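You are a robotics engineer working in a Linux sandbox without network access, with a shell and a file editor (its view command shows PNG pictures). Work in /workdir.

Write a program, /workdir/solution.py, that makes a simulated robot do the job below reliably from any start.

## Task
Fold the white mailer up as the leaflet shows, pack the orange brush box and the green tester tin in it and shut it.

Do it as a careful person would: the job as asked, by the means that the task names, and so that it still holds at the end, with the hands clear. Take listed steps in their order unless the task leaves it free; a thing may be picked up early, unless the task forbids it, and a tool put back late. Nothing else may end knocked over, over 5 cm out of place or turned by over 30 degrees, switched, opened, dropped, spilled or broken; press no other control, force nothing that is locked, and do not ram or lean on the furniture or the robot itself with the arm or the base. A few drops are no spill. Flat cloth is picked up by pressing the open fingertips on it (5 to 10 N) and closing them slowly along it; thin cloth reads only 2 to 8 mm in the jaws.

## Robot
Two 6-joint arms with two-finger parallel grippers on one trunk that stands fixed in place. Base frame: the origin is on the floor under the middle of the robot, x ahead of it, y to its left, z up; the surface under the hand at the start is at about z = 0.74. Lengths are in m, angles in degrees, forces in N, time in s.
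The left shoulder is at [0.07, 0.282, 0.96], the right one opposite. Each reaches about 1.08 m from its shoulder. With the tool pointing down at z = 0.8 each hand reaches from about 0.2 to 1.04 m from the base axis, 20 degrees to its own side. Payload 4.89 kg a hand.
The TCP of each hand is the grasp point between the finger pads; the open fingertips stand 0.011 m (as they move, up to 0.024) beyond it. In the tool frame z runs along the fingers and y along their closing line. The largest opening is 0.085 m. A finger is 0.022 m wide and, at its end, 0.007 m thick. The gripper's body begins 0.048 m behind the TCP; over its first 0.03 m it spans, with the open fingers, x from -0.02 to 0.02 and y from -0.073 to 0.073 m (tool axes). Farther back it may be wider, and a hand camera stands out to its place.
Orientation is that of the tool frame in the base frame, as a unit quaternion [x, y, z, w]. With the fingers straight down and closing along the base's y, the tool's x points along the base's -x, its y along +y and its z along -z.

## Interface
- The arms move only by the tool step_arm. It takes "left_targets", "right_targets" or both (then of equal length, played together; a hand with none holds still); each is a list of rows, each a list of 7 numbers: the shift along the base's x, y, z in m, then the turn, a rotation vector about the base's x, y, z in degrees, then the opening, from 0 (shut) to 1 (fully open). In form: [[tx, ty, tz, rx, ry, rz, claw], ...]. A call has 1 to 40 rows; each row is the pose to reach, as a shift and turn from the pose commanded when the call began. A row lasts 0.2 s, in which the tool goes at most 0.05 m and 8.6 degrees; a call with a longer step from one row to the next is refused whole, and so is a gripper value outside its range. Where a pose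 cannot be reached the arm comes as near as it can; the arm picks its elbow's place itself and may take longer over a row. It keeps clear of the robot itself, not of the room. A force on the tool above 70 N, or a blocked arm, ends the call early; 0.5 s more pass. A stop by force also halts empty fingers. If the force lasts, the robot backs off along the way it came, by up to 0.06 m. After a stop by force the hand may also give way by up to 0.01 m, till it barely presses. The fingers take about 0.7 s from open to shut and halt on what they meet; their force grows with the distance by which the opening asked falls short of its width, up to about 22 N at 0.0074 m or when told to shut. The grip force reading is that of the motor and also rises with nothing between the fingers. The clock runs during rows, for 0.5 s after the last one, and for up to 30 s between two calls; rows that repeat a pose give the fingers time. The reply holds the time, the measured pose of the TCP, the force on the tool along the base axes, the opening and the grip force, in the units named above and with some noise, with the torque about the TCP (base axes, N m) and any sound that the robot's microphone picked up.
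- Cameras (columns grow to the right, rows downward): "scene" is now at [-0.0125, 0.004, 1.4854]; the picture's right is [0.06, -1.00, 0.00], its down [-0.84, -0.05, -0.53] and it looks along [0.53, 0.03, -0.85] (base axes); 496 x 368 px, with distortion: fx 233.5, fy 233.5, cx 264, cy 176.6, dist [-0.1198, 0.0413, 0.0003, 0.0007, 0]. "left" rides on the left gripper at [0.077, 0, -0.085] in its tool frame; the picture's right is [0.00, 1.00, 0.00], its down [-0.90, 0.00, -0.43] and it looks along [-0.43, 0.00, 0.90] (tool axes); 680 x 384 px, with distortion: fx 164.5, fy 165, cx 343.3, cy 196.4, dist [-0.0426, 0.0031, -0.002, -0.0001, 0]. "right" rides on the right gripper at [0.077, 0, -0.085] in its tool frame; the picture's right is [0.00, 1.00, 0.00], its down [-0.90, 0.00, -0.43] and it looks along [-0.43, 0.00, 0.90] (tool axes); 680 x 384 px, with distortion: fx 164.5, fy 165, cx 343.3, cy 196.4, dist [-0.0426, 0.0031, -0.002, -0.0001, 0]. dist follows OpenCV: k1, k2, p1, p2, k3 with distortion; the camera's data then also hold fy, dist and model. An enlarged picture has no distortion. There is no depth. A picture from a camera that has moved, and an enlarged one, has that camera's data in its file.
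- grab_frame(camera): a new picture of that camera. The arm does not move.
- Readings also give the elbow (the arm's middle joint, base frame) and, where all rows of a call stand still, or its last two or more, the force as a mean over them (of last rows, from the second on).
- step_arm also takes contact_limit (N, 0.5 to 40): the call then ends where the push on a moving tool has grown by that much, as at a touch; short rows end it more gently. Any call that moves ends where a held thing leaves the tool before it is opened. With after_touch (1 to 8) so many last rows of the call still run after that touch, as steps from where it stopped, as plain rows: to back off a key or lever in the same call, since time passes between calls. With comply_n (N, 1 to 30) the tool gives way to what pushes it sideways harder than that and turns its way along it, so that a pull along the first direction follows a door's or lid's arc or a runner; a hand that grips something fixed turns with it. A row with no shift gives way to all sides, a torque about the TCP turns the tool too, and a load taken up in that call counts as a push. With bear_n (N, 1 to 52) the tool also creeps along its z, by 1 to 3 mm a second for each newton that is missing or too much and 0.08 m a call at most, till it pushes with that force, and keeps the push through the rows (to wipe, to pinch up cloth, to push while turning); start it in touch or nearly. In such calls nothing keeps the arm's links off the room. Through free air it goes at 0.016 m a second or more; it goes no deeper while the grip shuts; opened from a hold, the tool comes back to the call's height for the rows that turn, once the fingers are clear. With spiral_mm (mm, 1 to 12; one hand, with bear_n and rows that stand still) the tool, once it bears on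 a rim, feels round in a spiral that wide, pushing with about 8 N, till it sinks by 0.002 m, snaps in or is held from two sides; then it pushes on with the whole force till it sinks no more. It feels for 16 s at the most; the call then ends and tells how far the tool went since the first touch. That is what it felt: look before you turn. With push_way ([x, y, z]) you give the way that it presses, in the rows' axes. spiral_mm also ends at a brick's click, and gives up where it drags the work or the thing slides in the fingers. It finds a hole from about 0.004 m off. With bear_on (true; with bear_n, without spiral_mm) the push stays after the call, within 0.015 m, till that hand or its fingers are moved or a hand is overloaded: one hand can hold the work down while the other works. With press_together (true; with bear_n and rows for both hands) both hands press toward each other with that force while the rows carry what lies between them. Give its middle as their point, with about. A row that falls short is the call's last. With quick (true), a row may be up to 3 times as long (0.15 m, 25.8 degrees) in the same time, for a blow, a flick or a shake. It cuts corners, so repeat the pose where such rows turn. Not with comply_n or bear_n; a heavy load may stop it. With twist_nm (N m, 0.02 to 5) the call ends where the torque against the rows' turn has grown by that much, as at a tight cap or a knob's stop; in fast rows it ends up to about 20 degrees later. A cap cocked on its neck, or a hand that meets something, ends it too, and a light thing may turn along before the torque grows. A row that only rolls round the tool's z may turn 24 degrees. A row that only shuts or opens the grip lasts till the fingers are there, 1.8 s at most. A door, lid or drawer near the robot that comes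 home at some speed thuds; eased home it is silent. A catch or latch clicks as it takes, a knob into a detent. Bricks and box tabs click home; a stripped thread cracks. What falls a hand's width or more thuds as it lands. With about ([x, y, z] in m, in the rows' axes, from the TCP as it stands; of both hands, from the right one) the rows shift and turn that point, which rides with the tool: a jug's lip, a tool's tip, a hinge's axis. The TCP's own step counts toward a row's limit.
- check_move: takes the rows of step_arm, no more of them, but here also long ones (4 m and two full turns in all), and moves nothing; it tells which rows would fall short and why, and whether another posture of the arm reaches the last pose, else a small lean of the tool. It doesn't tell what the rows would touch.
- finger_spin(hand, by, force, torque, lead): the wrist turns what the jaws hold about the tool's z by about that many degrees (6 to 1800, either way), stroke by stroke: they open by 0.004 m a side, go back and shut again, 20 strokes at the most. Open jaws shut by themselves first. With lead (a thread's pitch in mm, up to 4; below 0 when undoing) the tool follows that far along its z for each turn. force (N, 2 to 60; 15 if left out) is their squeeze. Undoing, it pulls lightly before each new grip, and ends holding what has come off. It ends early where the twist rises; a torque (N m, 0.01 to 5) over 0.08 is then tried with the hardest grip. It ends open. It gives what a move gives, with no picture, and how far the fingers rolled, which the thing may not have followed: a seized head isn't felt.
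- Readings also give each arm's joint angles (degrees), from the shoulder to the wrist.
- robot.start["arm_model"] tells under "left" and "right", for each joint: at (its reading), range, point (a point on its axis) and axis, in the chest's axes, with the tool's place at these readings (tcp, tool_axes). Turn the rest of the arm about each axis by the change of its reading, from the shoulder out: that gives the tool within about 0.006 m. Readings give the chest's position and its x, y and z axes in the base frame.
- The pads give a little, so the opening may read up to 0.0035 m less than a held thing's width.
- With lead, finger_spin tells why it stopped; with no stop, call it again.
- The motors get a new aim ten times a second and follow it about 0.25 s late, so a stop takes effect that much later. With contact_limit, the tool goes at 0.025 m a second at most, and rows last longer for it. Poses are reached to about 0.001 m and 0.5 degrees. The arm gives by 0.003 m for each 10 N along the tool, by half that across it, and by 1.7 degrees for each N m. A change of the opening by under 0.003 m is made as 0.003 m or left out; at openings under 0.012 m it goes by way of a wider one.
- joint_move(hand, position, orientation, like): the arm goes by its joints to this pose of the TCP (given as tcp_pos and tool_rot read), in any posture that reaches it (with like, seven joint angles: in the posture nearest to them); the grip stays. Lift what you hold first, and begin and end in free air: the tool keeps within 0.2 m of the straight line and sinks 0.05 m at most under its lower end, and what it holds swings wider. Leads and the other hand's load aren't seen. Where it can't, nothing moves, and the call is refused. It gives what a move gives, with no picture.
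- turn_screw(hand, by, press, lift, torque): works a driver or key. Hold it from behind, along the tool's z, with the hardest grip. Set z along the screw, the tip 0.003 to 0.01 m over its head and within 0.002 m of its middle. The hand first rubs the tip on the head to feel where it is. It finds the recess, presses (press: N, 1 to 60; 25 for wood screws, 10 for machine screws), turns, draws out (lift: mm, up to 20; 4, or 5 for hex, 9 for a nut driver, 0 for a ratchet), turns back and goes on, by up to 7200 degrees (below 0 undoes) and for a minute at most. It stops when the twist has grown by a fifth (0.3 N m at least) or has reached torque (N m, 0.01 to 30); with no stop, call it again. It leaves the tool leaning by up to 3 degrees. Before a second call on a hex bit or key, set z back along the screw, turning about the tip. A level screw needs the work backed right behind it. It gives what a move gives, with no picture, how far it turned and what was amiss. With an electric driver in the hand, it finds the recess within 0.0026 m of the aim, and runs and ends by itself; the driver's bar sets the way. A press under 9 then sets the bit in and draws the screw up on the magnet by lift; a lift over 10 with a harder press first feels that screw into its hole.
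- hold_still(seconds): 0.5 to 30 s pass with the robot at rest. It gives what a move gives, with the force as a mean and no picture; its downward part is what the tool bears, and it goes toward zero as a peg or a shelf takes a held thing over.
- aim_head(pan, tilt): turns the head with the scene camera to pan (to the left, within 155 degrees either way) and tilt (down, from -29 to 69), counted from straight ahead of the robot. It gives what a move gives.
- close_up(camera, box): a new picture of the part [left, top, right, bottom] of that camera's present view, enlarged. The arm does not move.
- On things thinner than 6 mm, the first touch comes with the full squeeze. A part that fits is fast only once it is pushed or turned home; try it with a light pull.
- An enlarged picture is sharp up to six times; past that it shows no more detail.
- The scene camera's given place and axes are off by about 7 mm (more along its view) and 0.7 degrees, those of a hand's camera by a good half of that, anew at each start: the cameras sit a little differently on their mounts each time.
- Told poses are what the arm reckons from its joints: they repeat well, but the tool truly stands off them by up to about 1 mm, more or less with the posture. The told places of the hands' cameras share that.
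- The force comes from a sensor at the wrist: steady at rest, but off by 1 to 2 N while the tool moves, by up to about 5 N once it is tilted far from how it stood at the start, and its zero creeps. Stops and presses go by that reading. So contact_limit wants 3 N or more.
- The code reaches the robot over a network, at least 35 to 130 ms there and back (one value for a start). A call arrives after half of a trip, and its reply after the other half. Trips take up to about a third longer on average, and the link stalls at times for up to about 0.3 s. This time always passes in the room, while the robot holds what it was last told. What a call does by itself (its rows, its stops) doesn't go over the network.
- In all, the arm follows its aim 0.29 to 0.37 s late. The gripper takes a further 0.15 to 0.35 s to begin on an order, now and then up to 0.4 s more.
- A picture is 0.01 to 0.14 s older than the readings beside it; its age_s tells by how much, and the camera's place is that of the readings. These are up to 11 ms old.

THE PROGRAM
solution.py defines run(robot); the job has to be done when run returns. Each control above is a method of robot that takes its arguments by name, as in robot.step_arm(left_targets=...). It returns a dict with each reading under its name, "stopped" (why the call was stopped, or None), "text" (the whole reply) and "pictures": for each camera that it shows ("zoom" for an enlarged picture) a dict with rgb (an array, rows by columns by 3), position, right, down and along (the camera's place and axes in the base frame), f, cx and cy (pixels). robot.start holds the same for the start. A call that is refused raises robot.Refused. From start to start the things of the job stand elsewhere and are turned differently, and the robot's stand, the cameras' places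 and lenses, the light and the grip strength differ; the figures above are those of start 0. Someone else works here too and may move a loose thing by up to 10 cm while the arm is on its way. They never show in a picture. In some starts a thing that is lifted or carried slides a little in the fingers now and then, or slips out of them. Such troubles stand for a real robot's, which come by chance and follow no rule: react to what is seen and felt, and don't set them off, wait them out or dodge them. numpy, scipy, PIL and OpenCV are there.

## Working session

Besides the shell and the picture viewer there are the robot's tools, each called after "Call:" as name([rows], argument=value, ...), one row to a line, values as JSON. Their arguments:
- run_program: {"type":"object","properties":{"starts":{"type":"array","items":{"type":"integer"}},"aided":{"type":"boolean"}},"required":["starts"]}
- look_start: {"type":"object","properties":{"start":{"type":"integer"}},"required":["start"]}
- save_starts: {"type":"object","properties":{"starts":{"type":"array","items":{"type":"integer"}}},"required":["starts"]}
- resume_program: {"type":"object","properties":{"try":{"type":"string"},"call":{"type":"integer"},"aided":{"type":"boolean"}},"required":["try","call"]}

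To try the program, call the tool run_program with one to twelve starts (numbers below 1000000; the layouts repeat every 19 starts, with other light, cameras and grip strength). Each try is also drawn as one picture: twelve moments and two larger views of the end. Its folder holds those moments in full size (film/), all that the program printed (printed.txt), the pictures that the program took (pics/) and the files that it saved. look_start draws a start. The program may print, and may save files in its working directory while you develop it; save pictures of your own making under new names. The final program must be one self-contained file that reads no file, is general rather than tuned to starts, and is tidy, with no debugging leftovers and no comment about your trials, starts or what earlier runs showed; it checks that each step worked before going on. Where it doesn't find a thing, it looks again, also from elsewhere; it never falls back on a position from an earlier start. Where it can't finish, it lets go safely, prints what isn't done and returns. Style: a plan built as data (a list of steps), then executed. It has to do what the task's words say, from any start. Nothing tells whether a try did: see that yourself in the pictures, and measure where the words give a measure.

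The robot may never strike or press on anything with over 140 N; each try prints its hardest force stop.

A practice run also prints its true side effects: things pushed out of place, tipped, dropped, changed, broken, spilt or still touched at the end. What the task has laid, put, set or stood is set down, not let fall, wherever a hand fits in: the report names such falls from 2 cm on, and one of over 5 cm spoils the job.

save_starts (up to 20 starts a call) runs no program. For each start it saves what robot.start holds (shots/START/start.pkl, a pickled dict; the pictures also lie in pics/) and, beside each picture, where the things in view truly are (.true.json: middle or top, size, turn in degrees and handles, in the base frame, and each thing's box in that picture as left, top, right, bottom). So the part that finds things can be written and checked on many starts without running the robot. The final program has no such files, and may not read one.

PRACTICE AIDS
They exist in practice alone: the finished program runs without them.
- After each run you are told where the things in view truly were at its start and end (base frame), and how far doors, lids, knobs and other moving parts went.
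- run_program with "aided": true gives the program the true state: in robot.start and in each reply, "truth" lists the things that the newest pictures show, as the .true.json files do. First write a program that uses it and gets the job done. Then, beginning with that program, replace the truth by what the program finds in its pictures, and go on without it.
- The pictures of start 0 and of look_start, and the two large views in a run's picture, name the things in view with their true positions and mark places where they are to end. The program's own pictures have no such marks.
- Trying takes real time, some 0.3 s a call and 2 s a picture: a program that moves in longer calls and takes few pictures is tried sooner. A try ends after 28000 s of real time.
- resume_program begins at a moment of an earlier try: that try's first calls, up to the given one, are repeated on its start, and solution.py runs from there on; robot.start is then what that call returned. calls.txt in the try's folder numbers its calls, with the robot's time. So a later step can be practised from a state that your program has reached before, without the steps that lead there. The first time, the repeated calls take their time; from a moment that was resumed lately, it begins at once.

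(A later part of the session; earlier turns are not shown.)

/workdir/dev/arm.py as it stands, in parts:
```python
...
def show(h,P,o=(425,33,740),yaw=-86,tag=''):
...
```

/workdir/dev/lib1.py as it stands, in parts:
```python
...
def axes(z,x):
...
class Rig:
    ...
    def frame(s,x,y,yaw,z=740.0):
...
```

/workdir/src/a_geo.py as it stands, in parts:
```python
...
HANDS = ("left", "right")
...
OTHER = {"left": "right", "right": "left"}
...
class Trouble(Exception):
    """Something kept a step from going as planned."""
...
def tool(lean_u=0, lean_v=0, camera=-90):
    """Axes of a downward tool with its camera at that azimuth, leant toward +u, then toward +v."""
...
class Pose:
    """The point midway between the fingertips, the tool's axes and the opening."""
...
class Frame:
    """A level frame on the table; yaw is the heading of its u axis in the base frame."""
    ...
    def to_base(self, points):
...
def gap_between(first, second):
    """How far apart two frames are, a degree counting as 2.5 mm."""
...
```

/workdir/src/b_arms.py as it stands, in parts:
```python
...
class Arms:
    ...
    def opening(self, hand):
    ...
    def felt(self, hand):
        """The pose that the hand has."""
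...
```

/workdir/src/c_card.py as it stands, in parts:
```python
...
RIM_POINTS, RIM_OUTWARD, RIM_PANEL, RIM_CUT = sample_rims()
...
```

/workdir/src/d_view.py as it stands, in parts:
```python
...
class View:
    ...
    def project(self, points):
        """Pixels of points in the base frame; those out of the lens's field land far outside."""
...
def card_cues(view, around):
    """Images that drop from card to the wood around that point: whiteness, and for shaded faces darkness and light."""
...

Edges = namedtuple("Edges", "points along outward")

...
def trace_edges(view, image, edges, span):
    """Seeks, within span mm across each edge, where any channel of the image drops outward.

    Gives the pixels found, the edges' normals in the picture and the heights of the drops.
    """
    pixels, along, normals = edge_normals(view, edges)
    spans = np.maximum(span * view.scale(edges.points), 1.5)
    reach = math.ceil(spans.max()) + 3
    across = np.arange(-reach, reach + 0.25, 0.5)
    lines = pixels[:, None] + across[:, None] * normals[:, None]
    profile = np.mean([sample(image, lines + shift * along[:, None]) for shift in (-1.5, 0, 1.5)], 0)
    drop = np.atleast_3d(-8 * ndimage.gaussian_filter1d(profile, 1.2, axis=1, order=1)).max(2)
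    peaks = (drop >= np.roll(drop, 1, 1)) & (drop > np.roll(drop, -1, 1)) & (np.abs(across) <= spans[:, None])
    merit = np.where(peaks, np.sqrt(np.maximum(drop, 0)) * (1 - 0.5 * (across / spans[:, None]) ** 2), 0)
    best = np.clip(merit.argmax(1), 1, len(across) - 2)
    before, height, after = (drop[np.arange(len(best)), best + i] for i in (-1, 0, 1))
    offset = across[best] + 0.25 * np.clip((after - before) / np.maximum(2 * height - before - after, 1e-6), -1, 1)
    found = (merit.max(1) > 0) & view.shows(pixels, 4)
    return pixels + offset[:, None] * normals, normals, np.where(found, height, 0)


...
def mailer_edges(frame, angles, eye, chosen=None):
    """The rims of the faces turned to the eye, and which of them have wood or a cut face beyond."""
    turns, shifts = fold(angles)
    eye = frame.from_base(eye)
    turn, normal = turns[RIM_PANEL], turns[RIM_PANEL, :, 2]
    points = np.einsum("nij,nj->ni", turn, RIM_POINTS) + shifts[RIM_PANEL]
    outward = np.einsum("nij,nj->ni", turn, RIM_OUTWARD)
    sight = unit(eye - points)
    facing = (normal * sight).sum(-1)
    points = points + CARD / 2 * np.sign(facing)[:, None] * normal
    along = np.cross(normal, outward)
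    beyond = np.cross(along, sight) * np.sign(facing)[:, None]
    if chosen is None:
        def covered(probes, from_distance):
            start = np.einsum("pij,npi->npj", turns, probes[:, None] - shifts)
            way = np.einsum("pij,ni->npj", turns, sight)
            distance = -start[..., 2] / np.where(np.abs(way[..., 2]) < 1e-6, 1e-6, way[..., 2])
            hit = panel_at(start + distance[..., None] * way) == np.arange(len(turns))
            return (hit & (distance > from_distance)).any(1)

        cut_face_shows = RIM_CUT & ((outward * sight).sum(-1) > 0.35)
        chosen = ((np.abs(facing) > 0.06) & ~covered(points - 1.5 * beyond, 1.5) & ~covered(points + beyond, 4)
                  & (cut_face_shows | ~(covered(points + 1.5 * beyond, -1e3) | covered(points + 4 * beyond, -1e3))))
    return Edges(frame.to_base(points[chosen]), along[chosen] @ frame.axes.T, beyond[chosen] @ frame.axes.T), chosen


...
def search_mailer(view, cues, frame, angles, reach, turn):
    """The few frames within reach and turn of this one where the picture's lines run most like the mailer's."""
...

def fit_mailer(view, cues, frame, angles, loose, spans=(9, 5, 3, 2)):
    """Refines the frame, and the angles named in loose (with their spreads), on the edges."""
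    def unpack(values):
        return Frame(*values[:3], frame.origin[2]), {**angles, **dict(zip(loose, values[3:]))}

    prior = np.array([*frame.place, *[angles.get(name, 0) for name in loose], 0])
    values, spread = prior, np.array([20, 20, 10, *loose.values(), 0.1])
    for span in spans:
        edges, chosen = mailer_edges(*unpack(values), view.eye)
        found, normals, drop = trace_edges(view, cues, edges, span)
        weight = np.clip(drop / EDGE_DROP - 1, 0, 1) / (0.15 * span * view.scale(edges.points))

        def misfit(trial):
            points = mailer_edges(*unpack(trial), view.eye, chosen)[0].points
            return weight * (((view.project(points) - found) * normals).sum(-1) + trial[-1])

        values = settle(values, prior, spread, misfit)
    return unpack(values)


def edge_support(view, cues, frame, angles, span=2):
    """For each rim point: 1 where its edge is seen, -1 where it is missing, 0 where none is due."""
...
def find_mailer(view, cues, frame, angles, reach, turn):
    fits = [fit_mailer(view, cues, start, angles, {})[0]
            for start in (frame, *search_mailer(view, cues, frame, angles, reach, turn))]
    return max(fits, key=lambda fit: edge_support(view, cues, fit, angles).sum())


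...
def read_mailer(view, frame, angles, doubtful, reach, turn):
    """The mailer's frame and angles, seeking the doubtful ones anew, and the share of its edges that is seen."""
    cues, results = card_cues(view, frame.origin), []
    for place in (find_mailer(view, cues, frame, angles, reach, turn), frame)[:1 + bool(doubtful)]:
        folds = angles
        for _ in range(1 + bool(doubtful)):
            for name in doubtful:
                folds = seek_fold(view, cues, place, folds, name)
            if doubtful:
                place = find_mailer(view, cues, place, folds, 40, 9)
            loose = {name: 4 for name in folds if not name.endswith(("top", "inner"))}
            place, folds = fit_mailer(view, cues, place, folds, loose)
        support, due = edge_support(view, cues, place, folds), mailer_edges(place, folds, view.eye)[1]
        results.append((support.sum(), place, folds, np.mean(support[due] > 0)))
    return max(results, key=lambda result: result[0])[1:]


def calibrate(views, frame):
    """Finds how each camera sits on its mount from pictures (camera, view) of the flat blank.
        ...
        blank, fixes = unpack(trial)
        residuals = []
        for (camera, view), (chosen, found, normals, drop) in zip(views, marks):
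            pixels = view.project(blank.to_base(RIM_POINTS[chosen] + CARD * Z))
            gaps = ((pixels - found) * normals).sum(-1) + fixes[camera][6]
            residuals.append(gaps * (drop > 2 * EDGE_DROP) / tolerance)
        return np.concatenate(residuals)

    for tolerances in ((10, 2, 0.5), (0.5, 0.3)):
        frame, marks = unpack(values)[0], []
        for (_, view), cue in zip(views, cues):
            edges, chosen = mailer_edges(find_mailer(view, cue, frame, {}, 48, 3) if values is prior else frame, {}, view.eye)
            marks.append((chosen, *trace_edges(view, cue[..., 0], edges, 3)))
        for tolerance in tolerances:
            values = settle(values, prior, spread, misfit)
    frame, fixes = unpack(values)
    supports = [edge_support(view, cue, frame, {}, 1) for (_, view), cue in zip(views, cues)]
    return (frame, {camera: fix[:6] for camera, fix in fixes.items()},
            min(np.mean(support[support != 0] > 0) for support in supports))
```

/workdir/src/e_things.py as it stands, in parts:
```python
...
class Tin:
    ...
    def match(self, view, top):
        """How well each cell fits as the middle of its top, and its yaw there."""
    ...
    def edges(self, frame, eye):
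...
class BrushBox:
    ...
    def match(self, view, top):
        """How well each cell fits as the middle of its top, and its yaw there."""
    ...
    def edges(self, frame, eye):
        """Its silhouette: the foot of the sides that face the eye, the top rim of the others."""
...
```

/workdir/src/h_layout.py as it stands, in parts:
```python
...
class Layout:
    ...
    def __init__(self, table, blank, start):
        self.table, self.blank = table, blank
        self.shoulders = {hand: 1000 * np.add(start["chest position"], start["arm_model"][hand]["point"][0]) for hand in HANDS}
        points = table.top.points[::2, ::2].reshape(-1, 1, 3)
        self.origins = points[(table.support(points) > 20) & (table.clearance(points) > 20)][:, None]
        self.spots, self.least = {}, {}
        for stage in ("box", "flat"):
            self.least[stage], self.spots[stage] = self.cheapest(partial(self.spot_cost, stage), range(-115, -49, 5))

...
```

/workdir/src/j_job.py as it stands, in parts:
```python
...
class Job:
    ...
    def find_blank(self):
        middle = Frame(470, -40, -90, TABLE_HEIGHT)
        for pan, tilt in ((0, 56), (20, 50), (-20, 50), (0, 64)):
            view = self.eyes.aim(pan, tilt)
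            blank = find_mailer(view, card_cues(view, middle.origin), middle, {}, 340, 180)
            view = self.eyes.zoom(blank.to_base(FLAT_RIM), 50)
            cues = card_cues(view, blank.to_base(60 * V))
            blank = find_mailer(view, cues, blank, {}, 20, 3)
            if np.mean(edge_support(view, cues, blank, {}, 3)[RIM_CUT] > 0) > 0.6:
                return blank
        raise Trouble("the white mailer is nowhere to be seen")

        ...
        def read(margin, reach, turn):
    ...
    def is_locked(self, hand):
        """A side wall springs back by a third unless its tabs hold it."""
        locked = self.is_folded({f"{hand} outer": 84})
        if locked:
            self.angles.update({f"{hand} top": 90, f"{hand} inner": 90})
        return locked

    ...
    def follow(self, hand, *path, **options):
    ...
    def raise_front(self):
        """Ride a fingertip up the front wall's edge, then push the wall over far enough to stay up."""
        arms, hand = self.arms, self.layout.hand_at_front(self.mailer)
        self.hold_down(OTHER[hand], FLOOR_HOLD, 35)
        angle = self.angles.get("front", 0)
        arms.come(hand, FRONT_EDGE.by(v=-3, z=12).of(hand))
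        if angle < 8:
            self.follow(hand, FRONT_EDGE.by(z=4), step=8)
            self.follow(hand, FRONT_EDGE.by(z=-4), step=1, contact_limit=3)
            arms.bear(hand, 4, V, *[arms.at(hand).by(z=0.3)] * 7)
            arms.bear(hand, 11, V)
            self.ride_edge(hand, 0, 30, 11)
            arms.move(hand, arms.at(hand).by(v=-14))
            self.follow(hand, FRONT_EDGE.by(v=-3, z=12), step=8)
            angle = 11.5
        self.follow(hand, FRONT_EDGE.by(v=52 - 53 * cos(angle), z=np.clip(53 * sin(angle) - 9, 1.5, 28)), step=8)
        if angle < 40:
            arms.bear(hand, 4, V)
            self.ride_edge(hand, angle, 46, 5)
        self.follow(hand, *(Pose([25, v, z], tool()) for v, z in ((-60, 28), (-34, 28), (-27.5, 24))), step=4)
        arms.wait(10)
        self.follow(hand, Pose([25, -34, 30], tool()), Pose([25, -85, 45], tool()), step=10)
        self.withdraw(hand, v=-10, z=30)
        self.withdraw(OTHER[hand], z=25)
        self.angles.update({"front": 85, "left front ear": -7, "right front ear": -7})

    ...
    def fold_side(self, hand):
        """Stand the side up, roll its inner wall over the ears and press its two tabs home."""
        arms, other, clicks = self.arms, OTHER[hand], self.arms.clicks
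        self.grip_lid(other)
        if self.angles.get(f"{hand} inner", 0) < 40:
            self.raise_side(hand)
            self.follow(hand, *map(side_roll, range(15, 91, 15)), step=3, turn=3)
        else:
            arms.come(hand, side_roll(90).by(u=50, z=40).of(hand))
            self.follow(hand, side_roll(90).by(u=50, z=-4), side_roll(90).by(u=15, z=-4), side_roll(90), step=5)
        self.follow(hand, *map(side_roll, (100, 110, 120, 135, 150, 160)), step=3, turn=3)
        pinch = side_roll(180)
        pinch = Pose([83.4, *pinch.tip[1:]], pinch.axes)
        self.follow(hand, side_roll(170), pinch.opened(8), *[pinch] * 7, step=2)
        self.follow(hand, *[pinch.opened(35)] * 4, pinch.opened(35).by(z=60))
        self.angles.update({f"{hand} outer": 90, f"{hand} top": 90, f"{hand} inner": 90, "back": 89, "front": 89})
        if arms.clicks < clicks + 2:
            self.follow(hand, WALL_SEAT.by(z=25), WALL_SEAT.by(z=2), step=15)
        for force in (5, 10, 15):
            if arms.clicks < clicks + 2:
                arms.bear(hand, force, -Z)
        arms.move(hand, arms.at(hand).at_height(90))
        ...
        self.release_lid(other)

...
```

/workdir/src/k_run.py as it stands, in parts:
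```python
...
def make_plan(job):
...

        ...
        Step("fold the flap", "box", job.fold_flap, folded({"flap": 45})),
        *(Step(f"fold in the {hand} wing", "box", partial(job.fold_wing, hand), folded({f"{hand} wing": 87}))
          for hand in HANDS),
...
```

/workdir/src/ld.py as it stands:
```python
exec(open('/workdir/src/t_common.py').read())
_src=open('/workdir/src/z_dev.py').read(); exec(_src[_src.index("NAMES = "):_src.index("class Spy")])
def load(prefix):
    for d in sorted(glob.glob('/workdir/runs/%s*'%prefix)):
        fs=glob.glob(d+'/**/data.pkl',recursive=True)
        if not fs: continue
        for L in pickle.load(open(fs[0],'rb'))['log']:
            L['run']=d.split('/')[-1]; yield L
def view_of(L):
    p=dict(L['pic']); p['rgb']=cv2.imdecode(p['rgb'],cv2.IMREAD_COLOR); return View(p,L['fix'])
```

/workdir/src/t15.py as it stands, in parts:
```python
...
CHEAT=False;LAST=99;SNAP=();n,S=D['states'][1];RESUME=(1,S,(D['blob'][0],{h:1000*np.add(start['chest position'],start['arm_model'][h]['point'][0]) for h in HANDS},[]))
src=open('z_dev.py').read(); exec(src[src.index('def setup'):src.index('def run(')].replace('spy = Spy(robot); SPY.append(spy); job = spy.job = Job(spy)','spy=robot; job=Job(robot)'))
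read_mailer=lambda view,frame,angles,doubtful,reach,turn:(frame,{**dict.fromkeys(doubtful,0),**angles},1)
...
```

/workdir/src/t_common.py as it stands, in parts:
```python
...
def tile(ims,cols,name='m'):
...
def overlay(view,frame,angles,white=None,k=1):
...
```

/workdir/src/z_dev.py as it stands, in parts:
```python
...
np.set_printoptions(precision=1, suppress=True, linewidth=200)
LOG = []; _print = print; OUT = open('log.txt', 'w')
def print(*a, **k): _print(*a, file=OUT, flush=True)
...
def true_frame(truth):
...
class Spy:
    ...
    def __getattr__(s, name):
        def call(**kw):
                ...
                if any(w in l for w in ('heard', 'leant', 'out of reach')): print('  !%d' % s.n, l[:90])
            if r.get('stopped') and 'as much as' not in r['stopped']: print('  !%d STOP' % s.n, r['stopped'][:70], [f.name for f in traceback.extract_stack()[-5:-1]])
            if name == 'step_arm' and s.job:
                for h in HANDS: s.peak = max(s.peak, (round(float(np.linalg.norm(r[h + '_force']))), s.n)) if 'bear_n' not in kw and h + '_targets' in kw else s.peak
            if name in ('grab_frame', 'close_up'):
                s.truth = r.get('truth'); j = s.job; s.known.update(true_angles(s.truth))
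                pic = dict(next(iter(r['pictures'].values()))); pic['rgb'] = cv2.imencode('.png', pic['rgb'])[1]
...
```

View /workdir/runs/060_start0/film.png

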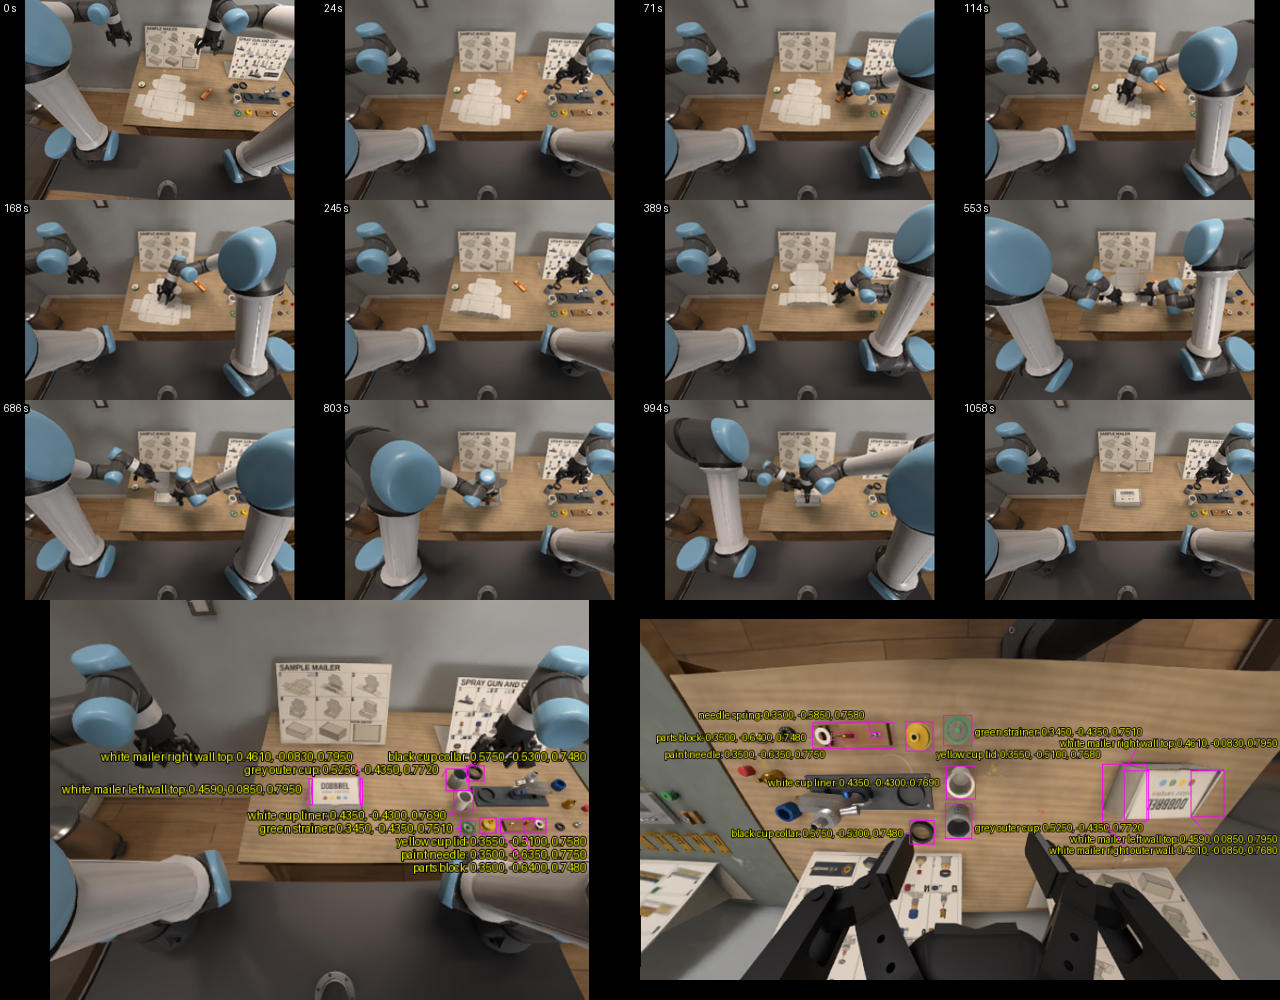

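```bash
cd /workdir/src; cat t16.py t18.py t_common.py | cut -c1-260; python3 t16.py 060_start3:280 060_start3:331 060_start3:368 060_start0:320
```

```text
# overlay of the model at the true place on chosen pictures: t16.py run:n ...
import sys
exec(open('ld.py').read())
ims=[]
for a in sys.argv[1:]:
    r,n=a.split(':'); L=[l for l in load(r) if l['run']==r and l['n']==int(n)][0]; v=view_of(L); F=Frame(*L['mailer']); w=card_cues(v,F.origin)
    s=edge_support(v,w,F,L['angles']); print(a,L['who'][:3],'share %.2f n %d'%((s>0).sum()/max((s!=0).sum(),1),(s!=0).sum()), F.place, true_frame(L['truth']).place, v.rgb.shape)
    ims+=[cv2.resize(overlay(v,F,L['angles'],w),(560,416)),cv2.resize(np.clip(w,0,1),(560,416))]
tile(ims,2)
# offline: share at truth, fit error, search from a displaced prior
import sys
exec(open('ld.py').read())
from multiprocessing import Pool
cv2.setNumThreads(1)
Ls=[L for p in ('057','058') for L in load(p) if L['who'][1]=='look' and true_frame(L['truth'])]
Ls=[L for L in Ls if gap_between(Frame(*L['mailer']),true_frame(L['truth']))<25][::int(sys.argv[1])]
def f(L):
    v=view_of(L); F=true_frame(L['truth']); F=Frame(*F.place,L['mailer'][3]); w=card_cues(v,F.origin); an={**L['angles'],**true_angles(L['truth'])}
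    G,A=fit_mailer(v,w,Frame(*L['mailer']),an,{n:4 for n in an if not n.endswith(('top','inner'))}); s=edge_support(v,w,G,A)
    rng=np.random.default_rng(L['n']); d=rng.uniform(-1,1,3)*(70,70,20)
    H=find_mailer(v,w,Frame(*(F.place+d),F.origin[2]),an,110,30); s2=edge_support(v,w,H,an)
    bad=0
    for k in range(2):
        d=unit(rng.normal(size=2))*220; B=find_mailer(v,w,Frame(*(F.place+(*d,0)),F.origin[2]),an,110,30); s3=edge_support(v,w,B,an); n=mailer_edges(B,an,v.eye)[1].sum()
        if gap_between(B,F)>40: bad=max(bad,(s3>0).sum()/n)
    return L['run'][4:],L['n'],L['tag'][:14],L['who'][3],(G.place-F.place),(s>0).sum()/(s!=0).sum(),gap_between(H,F),bad
t=time.time(); R=Pool(2).map(f,Ls); print(len(R),time.time()-t)
E_=np.array([r[4] for r in R]); print('err rms',np.sqrt((E_**2).mean(0)),'mean',E_.mean(0),'p95',np.percentile(np.abs(E_),95,0))
for tag in sorted({r[2:4] for r in R}):
    q=[r for r in R if r[2:4]==tag]; print(tag,len(q),'share min %.2f med %.2f'%(min(r[5] for r in q),np.median([r[5] for r in q])),'maxerr',np.abs([r[4] for r in q]).max(0),'lost',sum(r[6]>8 for r in q),'false %.2f'%max(r[7] for r in q))
import pickle,glob,time,json
from PIL import Image
for f in ('a_geo','b_arms','c_card','d_view','e_things','f_table','g_poses','h_layout'):
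    try: exec(open('/workdir/src/%s.py'%f).read())
    except FileNotFoundError: pass
np.set_printoptions(precision=2,suppress=True,linewidth=200)
def true_frame(truth):
    T={t['name']:t for t in truth}; m=T['white mailer']; A=[[0,0]]; Bp=[m['centre'][:2]]
    ref={'front wall':(0,-53.5),'back wall':(0,53.5),'left outer wall':(-85.8,0),'right outer wall':(85.8,0)}
    ang=lambda n:T.get('white mailer '+n,{}).get('now')
    for n,k in (('left',-1),('right',1)):
        for w,kk in (('front',-1),('back',1)):
            a=ang(w+' wall')
            if a is not None: ref['%s %s ear'%(n,w)]=(k*83.4,kk*(53.5+27.5*cos(a)))
        a=ang(n+' outer wall')
        if a is not None: ref[n+' wall top']=(k*(85.8+54*cos(a)),0)
    if ang('back wall') is not None: ref['lid']=(0,53.5+54*cos(ang('back wall')))
    for n,p in ref.items():
        t=T.get('white mailer '+n)
        if t: A.append(p); Bp.append(t['pivot'][:2])
    A=np.array(A,float); Bp=np.array(Bp)*1000; a=A-A.mean(0); b=Bp-Bp.mean(0)
    yaw=m['yaw'] if len(A)<4 else math.degrees(math.atan2((a[:,0]*b[:,1]-a[:,1]*b[:,0]).sum(),(a*b).sum()))
    c=Bp.mean(0)-rot(Z,yaw)[:2,:2]@A.mean(0)
    return Frame(c[0],c[1],yaw,740)
def data(run='044'): return {int(d.split('start')[1]):pickle.load(open(glob.glob(d+'/**/data.pkl',recursive=True)[0],'rb')) for d in sorted(glob.glob('/workdir/runs/%s_*'%run))}
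def tile(ims,cols,name='m'):
    h=max(i.shape[0] for i in ims); w=max(i.shape[1] for i in ims); M=np.zeros((h*-(-len(ims)//cols),w*cols,3),np.uint8)
    for k,i in enumerate(ims):
        if i.ndim==2: i=np.dstack([np.clip(i*255,0,255)]*3)
        M[h*(k//cols):h*(k//cols)+i.shape[0],w*(k%cols):w*(k%cols)+i.shape[1]]=i
    Image.fromarray(M).save('/workdir/pics/%s.png'%name)
def overlay(view,frame,angles,white=None,k=1):
    im=cv2.resize(view.rgb,None,fx=k,fy=k,interpolation=cv2.INTER_CUBIC).clip(0,255).astype(np.uint8)
    e,ch=mailer_edges(frame,angles,view.eye); s=edge_support(view,white,frame,angles)[ch] if white is not None else np.ones(len(e.points))
    for p,q in zip(view.project(e.points),s): cv2.circle(im,tuple(np.round(((p+.5)*k-.5)*16).astype(int).tolist()),16,(0,0,255) if q>0 else (255,0,0),-1,cv2.LINE_AA,4)
    return im
def shots():
    for s in sorted(int(d.split('/')[-1]) for d in glob.glob('/workdir/shots/*')):
        S=pickle.load(open('/workdir/shots/%d/start.pkl'%s,'rb'))
        T={t['name']:t for c in ('left','right','scene') for t in json.load(open('/workdir/shots/%d/pics/000_%s.true.json'%(s,c)))['things']}
        yield s,S,T
060_start3:280 ['zoom', 'read', 'look'] share 0.92 n 252 [432.05 -41.12 -90.15] [437.   -41.61 -90.  ] (369, 496, 3)
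060_start3:331 ['zoom', 'read', 'look'] share 0.55 n 230 [428.76 -41.01 -89.07] [432.75 -41.54 -88.61] (369, 496, 3)
060_start3:368 ['zoom', 'read', 'look'] share 0.69 n 257 [436.98 -40.08 -90.23] [436.99 -40.37 -90.67] (369, 496, 3)Traceback (most recent call last):
  File "/workdir/src/t16.py", line 6, in <module>
    r,n=a.split(':'); L=[l for l in load(r) if l['run']==r and l['n']==int(n)][0]; v=view_of(L); F=Frame(*L['mailer']); w=card_cues(v,F.origin)
                        ~~~~~~~~~~~~~~~~~~~~~~~~~~~~~~~~~~~~~~~~~~~~~~~~~~~~~~^^^
IndexError: list index out of range
```

```bash
cd /workdir/src; cat > t23.py <<'EOF'
# raw crop | fit overlay, after a fresh read: t23.py run:n ...
import sys
exec(open('ld.py').read())
ims=[]
for a in sys.argv[1:]:
    r,n=a.split(':'); L=[l for l in load(r) if l['run']==r and l['n']==int(n)][0]; v=view_of(L); F=Frame(*L['mailer']); w=card_cues(v,F.origin)
    G,A,seen=read_mailer(v,F,L['angles'],(),60,15); T=true_frame(L['truth']); print(a,G.place-T.place,'%.2f'%seen,{k:round(x) for k,x in A.items() if 'front'==k or k in('back','lid','flap')})
    p=v.project(G.to_base([[-100,-60,0],[100,-60,0],[-100,60,60],[100,60,60]])); x0,y0=np.maximum(p.min(0)-8,0).astype(int); x1,y1=(p.max(0)+8).astype(int); k=600/(x1-x0)
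    raw=cv2.resize(v.rgb,None,fx=k,fy=k,interpolation=cv2.INTER_CUBIC).clip(0,255).astype(np.uint8); o=overlay(v,G,A,w,k)
    ims+=[i[int(y0*k):int(y1*k),int(x0*k):int(x1*k)] for i in (raw,o)]
tile(ims,2)
EOF
python3 t23.py 060_start3:280 060_start0:292
```

```text
060_start3:280 [-4.63  0.58 -0.2 ] 0.92 {'front': 97, 'back': 87}
060_start0:292 [-0.31  0.23  0.07] 0.95 {'front': 89, 'back': 90}
```

View /workdir/pics/m.png

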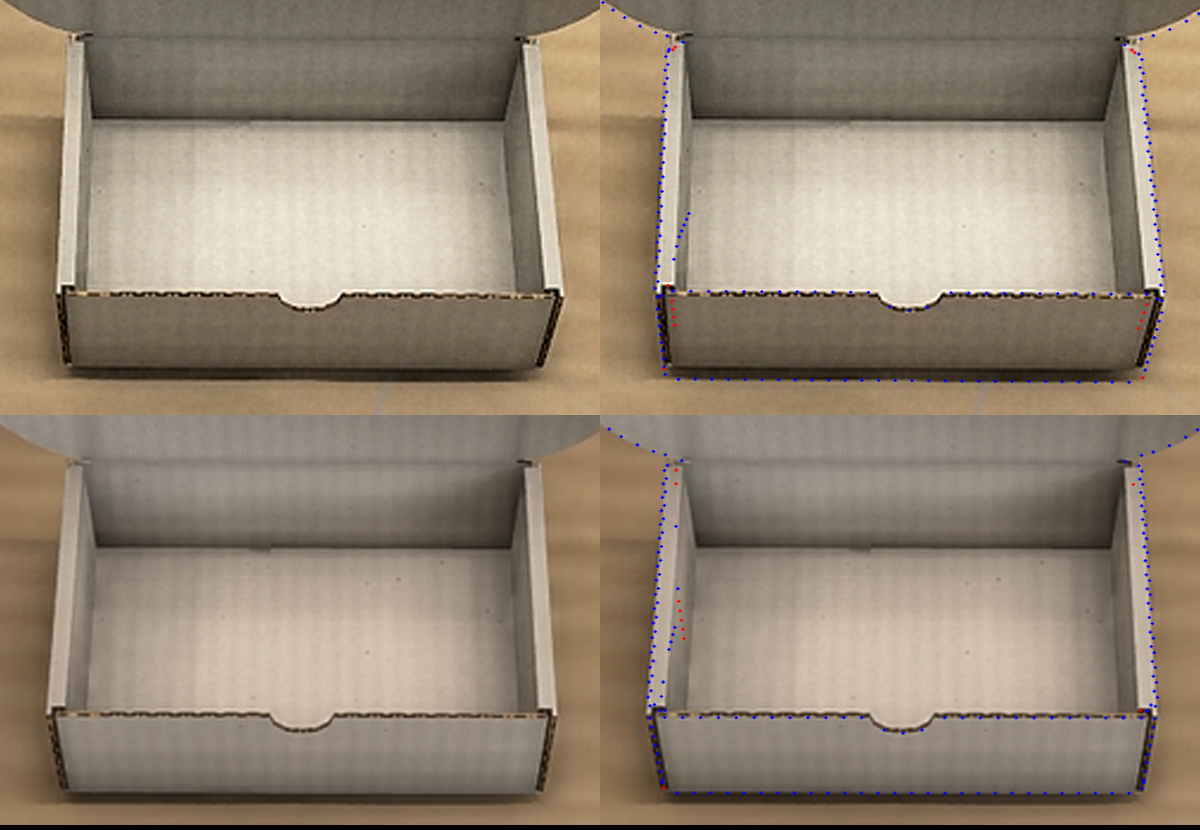

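```bash
cd /workdir/src; cat > t24.py <<'EOF'
import sys
exec(open('ld.py').read())
Ls=[l for l in load('060_start5')][:4]
ims=[]
for L,M in zip(Ls[::2],Ls[1::2]):
    v=view_of(L); mid=Frame(470,-40,-90,740); w=card_cues(v,mid.origin); T=true_frame(L['truth'])
    c=search_mailer(v,w,mid,{},340,180); print(T.place,[x.place for x in c])
    B=find_mailer(v,w,mid,{},340,180); print(' ->',B.place,edge_support(v,w,B,{}).sum(),edge_support(v,w,T,{}).sum(),edge_support(v,w,fit_mailer(v,w,T,{},{})[0],{}).sum())
    v2=view_of(M); w2=card_cues(v2,B.to_base(60*V)); B2=find_mailer(v2,w2,B,{},20,3); print(' ',B2.place,np.mean(edge_support(v2,w2,B2,{},3)[RIM_CUT]>0))
    ims=ims or [overlay(v,B,{},w),overlay(v2,B2,{},w2)]
tile(ims,2)
EOF
python3 t24.py
```

```text
[ 411.97   82.84 -127.26] [array([ 418.,   72., -126.]), array([418.,  76.,  54.]), array([286.,  84., -90.])]
 -> [ 419.44   75.41 -127.08] 164.26660060882568 -118.85285449028015 155.26396811008453
  [ 420.63   76.78 -127.25] 0.4838709677419355
[ 411.97   82.84 -127.26] [array([ 422.,   72., -126.]), array([422.,  76.,  54.]), array([290.,  68., -90.])]
 -> [ 422.23   75.65 -127.22] 155.8459894657135 -145.83789265155792 150.86572217941284
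  [ 423.33   76.75 -127.38] 0.3967741935483871
```

View /workdir/pics/m.png

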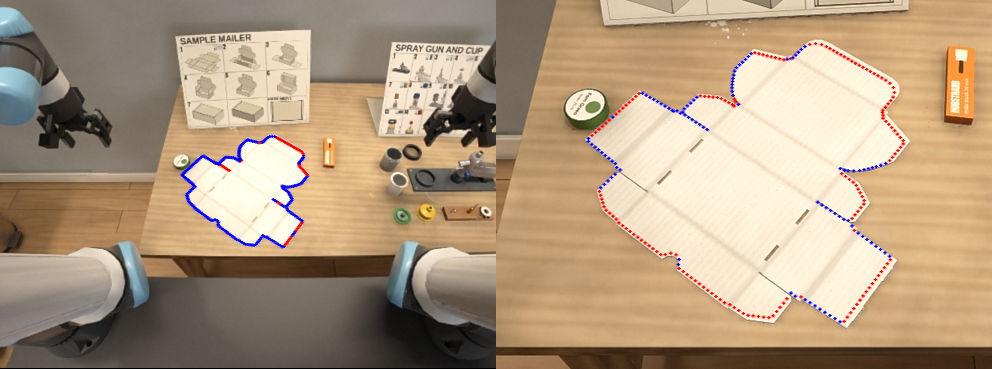

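```bash
cd /workdir/src; cat > /tmp/ed.py <<'EOF'
class F:
    def __init__(s,n): s.n='/workdir/src/'+n; s.s=open(s.n).read()
    def __enter__(s): return s
    def __exit__(s,t,*a):
        if t is None: open(s.n,'w').write(s.s)
    def rep(s,a,b,cnt=1):
        assert s.s.count(a)>=1 and (cnt is None or s.s.count(a)==cnt),(a,s.s.count(a)); s.s=s.s.replace(a,b)
    def between(s,a,b,new):
        i=s.s.index(a); j=s.s.index(b,i) if b else len(s.s); s.s=s.s[:i]+new+s.s[j:]
EOF
cat > /tmp/e2.py <<'EOF'
exec(open('/tmp/ed.py').read())
with F('d_view.py') as f:
    f.rep('Edges = namedtuple("Edges", "points along outward")','Edges = namedtuple("Edges", "points along outward channels", defaults=[1])')
    f.rep('''    """Seeks, within span mm across each edge, where any channel of the image drops outward.''','''    """Seeks, within span mm across each edge, where the image drops outward in any of that edge's channels.''')
    f.rep("drop = np.atleast_3d(-8 * ndimage.gaussian_filter1d(profile, 1.2, axis=1, order=1)).max(2)","drop = (np.atleast_3d(-8 * ndimage.gaussian_filter1d(profile, 1.2, axis=1, order=1)) * edges.channels).max(2)")
    f.rep('''    """The rims of the faces turned to the eye, and which of them have wood or a cut face beyond."""''',
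     '''    """The rims of the faces turned to the eye that have wood or a cut face beyond, and which rim points these are.

    Down on the table, an end of darkness is the rim of a shadow and not of the card.
    """''')
    f.rep("    return Edges(frame.to_base(points[chosen]), along[chosen] @ frame.axes.T, beyond[chosen] @ frame.axes.T), chosen",
     "    channels = points[chosen, None, 2:] > (-np.inf, 6, -np.inf)\n    return Edges(frame.to_base(points[chosen]), along[chosen] @ frame.axes.T, beyond[chosen] @ frame.axes.T, channels), chosen")
    f.rep('''            loose = {name: 4 for name in folds if not name.endswith(("top", "inner"))}
            place, folds = fit_mailer(view, cues, place, folds, loose)''','''            place, folds = fit_mailer(view, cues, place, folds, swinging(folds))''')
    f.rep('''"""Refines the frame, and the angles named in loose (with their spreads), on the edges."""''','''"""Refines the frame, and the angles of the loose panels, on the edges."""''')
    f.rep("np.array([20, 20, 10, *loose.values(), 0.1])","np.array([20, 20, 10, *[4] * len(loose), 0.1])")
    f.rep("def fit_mailer(view, cues, frame, angles, loose, spans=(9, 5, 3, 2)):","def fit_mailer(view, cues, frame, angles, loose=()):")
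    f.rep("    for span in spans:\n","    for span in (9, 5, 3, 2):\n")
    f.rep("fit_mailer(view, cues, start, angles, {})[0]","fit_mailer(view, cues, start, angles)[0]")
    f.rep("for tolerances in ((10, 2, 0.5), (0.5, 0.3)):","for span, tolerances in ((9, (10, 3, 1)), (4, (1, 0.5)), (2.5, (0.3,))):")
    f.rep("trace_edges(view, cue[..., 0], edges, 3)","trace_edges(view, cue[..., 0], edges, span)")
with F('c_card.py') as f:
    f.s=f.s.rstrip('\n')+'''


def locked_angles(hand):
    """The angles of the panels that this side's wall holds fast once its tabs are home."""
    names = ["front", "back", *(f"{hand} {part}" for part in ("front ear", "back ear", "outer", "top", "inner"))]
    return dict.fromkeys(names, 89.5)


def swinging(angles):
    """Those of the folded panels that may give a little."""
    held = {name for hand in HANDS for name in locked_angles(hand) if locked_angles(hand).items() <= angles.items()}
    return [name for name in angles if name not in held and not name.endswith(("top", "inner"))]

'''
with F('j_job.py') as f:
    f.rep("np.mean(edge_support(view, cues, blank, {}, 3)[RIM_CUT] > 0) > 0.6","np.mean(edge_support(view, cues, blank, {}, 12)[RIM_CUT] > 0) > 0.7")
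    f.rep('''            self.angles.update({f"{hand} top": 90, f"{hand} inner": 90})''','''            self.angles.update(locked_angles(hand))''')
    f.rep('''        self.angles.update({f"{hand} outer": 90, f"{hand} top": 90, f"{hand} inner": 90, "back": 89, "front": 89})''','''        self.angles.update(locked_angles(hand))''')
    f.rep('''        self.follow(hand, *(Pose([25, v, z], tool()) for v, z in ((-60, 28), (-34, 28), (-27.5, 24))), step=4)
''','''        if self.follow(hand, *(Pose([25, v, z], tool()) for v, z in ((-60, 28), (-34, 28), (-27.5, 24))), step=4, contact_limit=18):
            raise Trouble("the front wall does not give")
''')
with F('k_run.py') as f:
    f.rep('wing": 87}','wing": 83}')
with F('z_dev.py') as f:
    f.rep("            if name in ('grab_frame', 'close_up'):","""            if name == 'step_arm' and s.job:
                h = 'left' if 'left_targets' in kw else 'right'; a = s.job.arms; a.reading = r; who = [f.name + ':%d' % f.lineno for f in traceback.extract_stack()[-6:-1] if f.name not in ('move', 'follow', 'spy_follow', 'act', 'attempt', 'carry_out')]
                _print(s.n, '%.0f' % s.t, h[0], len(kw[h + '_targets']), a.felt(h).tip, '%.1f' % a.opening(h), 'F', np.array(r[h + '_force']) @ a.frame.axes, 'o', np.array(r[OTHER[h] + '_force']) @ a.frame.axes, 'STOP' * bool(r['stopped']), *who[-2:], file=TRACE, flush=True)
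            if name in ('grab_frame', 'close_up'):""")
    f.rep("OUT = open('log.txt', 'w')","OUT = open('log.txt', 'w'); TRACE = open('trace.txt', 'w')")
    f.rep("if r.get('stopped') and 'as much as' not in r['stopped']:","if r.get('stopped') and 'as much as' not in r['stopped'] and not ('held thing' in r['stopped'] and not s.job.arms.loads):")
EOF
python3 /tmp/e2.py; cat t21.py; python3 t23.py 060_start3:280
```

```text
exec(open('ld.py').read())
import itertools
for run,g in itertools.groupby([L for p in ('057','058') for L in load(p) if L['who'][1]=='set_cameras'],key=lambda L:L['run']):
    g=list(g)
    for i in range(0,len(g),10):
        G=g[i:i+10]; views=[(L['camera'],view_of(L)) for L in G]; F=Frame(*G[0]['mailer']); T=true_frame(G[0]['truth'])
        M,fx,ag=calibrate(views,F); print(run[4:],'prior',F.place-T.place,'err',M.place-T.place,'agree %.2f'%ag)
060_start3:280 [ 0.58  0.24 -0.03] 0.98 {'front': 91, 'back': 90}
```

```bash
cd /workdir/src; cat > t21.py <<'EOF'
exec(open('ld.py').read())
import itertools,sys
from multiprocessing import Pool
cv2.setNumThreads(1)
jobs=[(run,list(g)[:10]) for run,g in itertools.groupby([L for p in sys.argv[1:] for L in load(p) if L['who'][1]=='set_cameras'],key=lambda L:L['run'])]
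def f(a):
    run,G=a; out=run[4:]; T=true_frame(G[0]['truth'])
    for d in (0,-20,20):
        views=[]
        for L in G:
            p=dict(L['pic']); p['position']=np.array(p['position'])+np.array(p['along'])*d/1000*(1 if L['camera']=='scene' else 0.3); views.append((L['camera'],view_of({**L,'pic':p})))
        v=views[0][1]; F=Frame(*G[0]['mailer']); w=card_cues(v,F.origin); F=find_mailer(v,w,F,{},20,3); acc=np.mean(edge_support(v,w,F,{},12)[RIM_CUT]>0)
        M,fx,ag=calibrate(views,F); out+=' | %s acc %.2f ag %.2f'%(np.round(M.place-T.place,1),acc,ag)+(' z%.0f'%fx['scene'][2])*(d==0)
    return out
for r in Pool(2).map(f,jobs): print(r)
EOF
time python3 t21.py 057 058; cat > t25.py <<'EOF'
# offline re-read of logged looks, with truth where known: t25.py STRIDE prefixes
import sys
exec(open('ld.py').read())
from multiprocessing import Pool
cv2.setNumThreads(1)
Ls=[L for p in sys.argv[2:] for L in load(p) if L['who'][2]=='look' and true_frame(L['truth'])]
Ls=[L for L in Ls if gap_between(Frame(*L['mailer']),true_frame(L['truth']))<40][::int(sys.argv[1])]
def f(L):
    v=view_of(L); F=true_frame(L['truth']); an=dict(L['angles']); t=L['tag']; dbt=()
    for h in HANDS:
        if an.get(h+' inner',0)>85: an.update(locked_angles(h))
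    if L['who'][3] in('is_folded','is_shut') or L['who'][3]=='spy_look' : pass
    G,A,seen=read_mailer(v,Frame(*L['mailer']),an,dbt,60,15)
    return L['run'][4:],L['n'],t[:22],G.place-F.place,seen
R=Pool(2).map(f,Ls); E_=np.array([r[3] for r in R]); print(len(R),'rms',np.sqrt((E_**2).mean(0)),'p95',np.percentile(np.abs(E_),95,0))
for tag in sorted({r[2] for r in R}):
    q=[r for r in R if r[2]==tag]; w=max(q,key=lambda r:np.abs(r[3]).max()); print(tag,len(q),'seen min %.2f'%min(r[4] for r in q),'worst',w[0],w[1],w[3])
EOF
time python3 t25.py 2 058 060
```

```text
start0 | [ 0.5 -0.3  0.1] acc 0.89 ag 0.87 z15 | [ 0.5 -0.3  0.1] acc 0.83 ag 0.86 | [ 0.5 -0.3  0.1] acc 0.89 ag 0.87
start1 | [ 0.5  0.5 -0. ] acc 0.89 ag 0.89 z9 | [ 0.5  0.5 -0. ] acc 0.89 ag 0.89 | [ 0.5  0.5 -0. ] acc 0.89 ag 0.89
start2 | [0.3 0.3 0.1] acc 0.87 ag 0.83 z13 | [0.3 0.3 0.1] acc 0.87 ag 0.83 | [0.3 0.3 0.1] acc 0.87 ag 0.84
start10 | [ 0.   0.4 -0.1] acc 0.87 ag 0.90 z30 | [-0.   0.4 -0.1] acc 0.80 ag 0.89 | [ 0.   0.4 -0.1] acc 0.87 ag 0.90
start12 | [ 0.6 -0.7 -0.1] acc 0.89 ag 0.83 z17 | [ 0.6 -0.8 -0.1] acc 0.72 ag 0.83 | [ 0.6 -0.7 -0.1] acc 0.89 ag 0.83
start14 | [-0.  -0.2 -0.2] acc 0.88 ag 0.80 z12 | [-0.  -0.2 -0.2] acc 0.75 ag 0.80 | [-0.  -0.2 -0.2] acc 0.89 ag 0.80
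start15 | [1.4 0.6 0.3] acc 0.85 ag 0.88 z9 | [1.4 0.6 0.3] acc 0.85 ag 0.88 | [1.4 0.6 0.3] acc 0.85 ag 0.88
start16 | [0.8 0.1 0.1] acc 0.89 ag 0.75 z1 | [0.8 0.1 0.1] acc 0.89 ag 0.75 | [0.8 0.1 0.1] acc 0.89 ag 0.76
start17 | [-0.  -0.2  0.1] acc 0.89 ag 0.86 z17 | [-0.  -0.2  0.1] acc 0.89 ag 0.86 | [-0.  -0.2  0.1] acc 0.89 ag 0.86
start18 | [ 0.2  1.  -0.1] acc 0.87 ag 0.87 z6 | [ 0.2  1.  -0.1] acc 0.86 ag 0.87 | [ 0.2  1.  -0.1] acc 0.87 ag 0.87
start3 | [ 1.5 -0.3  0.1] acc 0.86 ag 0.79 z19 | [ 1.5 -0.5  0. ] acc 0.78 ag 0.76 | [ 1.5 -0.3  0.1] acc 0.86 ag 0.79
start4 | [ 0.4 -0.7  0. ] acc 0.88 ag 0.72 z28 | [ 0.5 -0.5  0. ] acc 0.77 ag 0.74 | [ 0.4 -0.7  0. ] acc 0.89 ag 0.72
start5 | [ 0.4 -0.4  0.2] acc 0.84 ag 0.89 z19 | [ 0.4 -0.4  0.2] acc 0.62 ag 0.89 | [ 0.4 -0.4  0.2] acc 0.85 ag 0.89
start8 | [ 0.4 -0.2 -0.1] acc 0.88 ag 0.86 z29 | [ 0.4 -0.3 -0.1] acc 0.77 ag 0.86 | [ 0.4 -0.2 -0.1] acc 0.89 ag 0.86
start9 | [ 0.2 -0.  -0. ] acc 0.80 ag 0.85 z4 | [ 0.2 -0.  -0. ] acc 0.80 ag 0.85 | [ 0.2 -0.  -0. ] acc 0.80 ag 0.85
54 rms [0.76 0.37 0.29] p95 [1.49 0.59 0.5 ]
fold in the left ears 3 seen min 0.94 worst start3 182 [ 0.32  0.52 -0.28]
fold in the left wing 8 seen min 0.86 worst start3 448 [ 1.8   0.22 -0.52]
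fold in the right ears 3 seen min 0.94 worst start3 223 [ 0.8   0.68 -0.21]
fold in the right wing 1 seen min 0.96 worst start0 376 [ 0.24 -0.06  0.26]
fold the flap 6 seen min 0.80 worst start3 384 [ 1.08  0.52 -0.74]
fold the left side wal 3 seen min 0.99 worst start0 264 [-0.58  0.14  0.06]
fold the right side wa 3 seen min 0.97 worst start3 252 [ 0.52  0.11 -0.15]
lift the lid 5 seen min 0.95 worst start3 108 [ 1.43 -0.02 -0.2 ]
pack the brush box 5 seen min 0.95 worst start0 293 [-0.62  0.26  0.03]
pack the tester tin 4 seen min 0.95 worst start0 338 [-0.11  0.51 -0.17]
press the lid shut 1 seen min 0.70 worst start0 413 [0.1  0.18 0.01]
raise the front wall 5 seen min 0.84 worst start3 35 [ 1.44 -0.12 -0.02]
stand the back wall up 5 seen min 0.93 worst start3 145 [1.05 0.1  0.28]
tuck the lid in 2 seen min 0.96 worst start0 390 [-0.13 -0.02  0.37]
real	1m31.754s
user	2m52.576s
sys	0m0.862s

real	0m14.040s
user	0m26.401s
sys	0m0.260s
```

```bash
cd /workdir/src; sed -i 's/\[RIM_CUT\] > 0) > 0.7/[RIM_CUT] > 0) > 0.6/' j_job.py; python3 t15.py | tail -1; ./build.py; cat > /workdir/src/show.sh <<'EOF'
#!/bin/bash
# show.sh RUN: the odd lines of each log
for d in /workdir/runs/$1_*; do echo "== ${d##*/} $(grep -c ' ok F' $d/log.txt) ok; $(grep -o 'F[0-9]*@[0-9]*' $d/log.txt | sort -t F -k2 -n | tail -1); clicks $(grep -o click $d/log.txt | wc -l); $(grep '^END' $d/log.txt | grep -oE '(lid|flap|real) -?[0-9]+' | tr '\n' ' ') $(grep -E '^[0-9]+ #' $d/log.txt | tail -1 | cut -d' ' -f2,3)"
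python3 - $d/log.txt <<'PY'
import sys,re
last={}
for l in open(sys.argv[1]):
    l=l.rstrip()
    if re.match(r'\d+ #',l):
        last={}
        if 'FAILED' in l: print('  ',l[:100])
    elif l.startswith('  look'):
        e=[abs(float(x)) for x in re.search(r'\[(.*?)\]',l).group(1).split()]; d=l.split('|')[1].split()
        rep=d and d[0] in last
        if max(e[0],e[1],2*e[2])>3 or rep: print('  ',*( [last[d[0]]] if rep else []),l.strip()[:110])
        if d: last[d[0]]='(was '+' '.join(d)+')'
    elif l.startswith(('END','  set down','  blank','  packed True','  shut')) or 'heard: click' in l: pass
    elif l.startswith('  find') and 'NONE' not in l and max(abs(float(x)) for x in re.search(r'\[(.*?)\]',l).group(1).split())<12: pass
    else: print('  ',l.strip()[:150])
PY
done
EOF
chmod +x show.sh; ./show.sh 060 | head -12
```

```text
press the lid shut True 259 735
1911 lines
== 060_start0 15 ok; F8@254; clicks 4; lid 91 flap 88 real 2172  #421 1058s
   !86 STOP stopped in row 2 (right hand): the held thing left the tool; the comma ['act', 'raise_front', 'withdraw', 'move']
   !113 STOP stopped in row 2 (right hand): the held thing left the tool; the comma ['act', 'raise_front', 'withdraw', 'move']
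   (was front 3/None) look116 [ 0.8 -0.2  0.2] moved 2  | front 89/None
   !154 STOP stopped in row 4 (right hand): the held thing left the tool; the comma ['act', 'lift_lid', 'withdraw', 'move']
   !187 STOP stopped in row 2 (right hand): the held thing left the tool; the comma ['act', 'stand_back', 'withdraw', 'move']
== 060_start3 11 ok; F12@269; clicks 4; lid -0 flap 58 real 2448  #464 1142s
   !86 STOP stopped in row 2 (left hand): the held thing left the tool; the comman ['act', 'raise_front', 'withdraw', 'move']
   find100 green seen_from ('NONE', [0.533, 0.255, 0.774])
   !141 STOP stopped in row 4 (right hand): the held thing left the tool; the comma ['act', 'lift_lid', 'withdraw', 'move']
   !174 STOP stopped in row 2 (left hand): the held thing left the tool; the comman ['act', 'stand_back', 'withdraw', 'move']
   look279 [-5.   0.5 -0.1] moved 6  | Router 90/89.5
```

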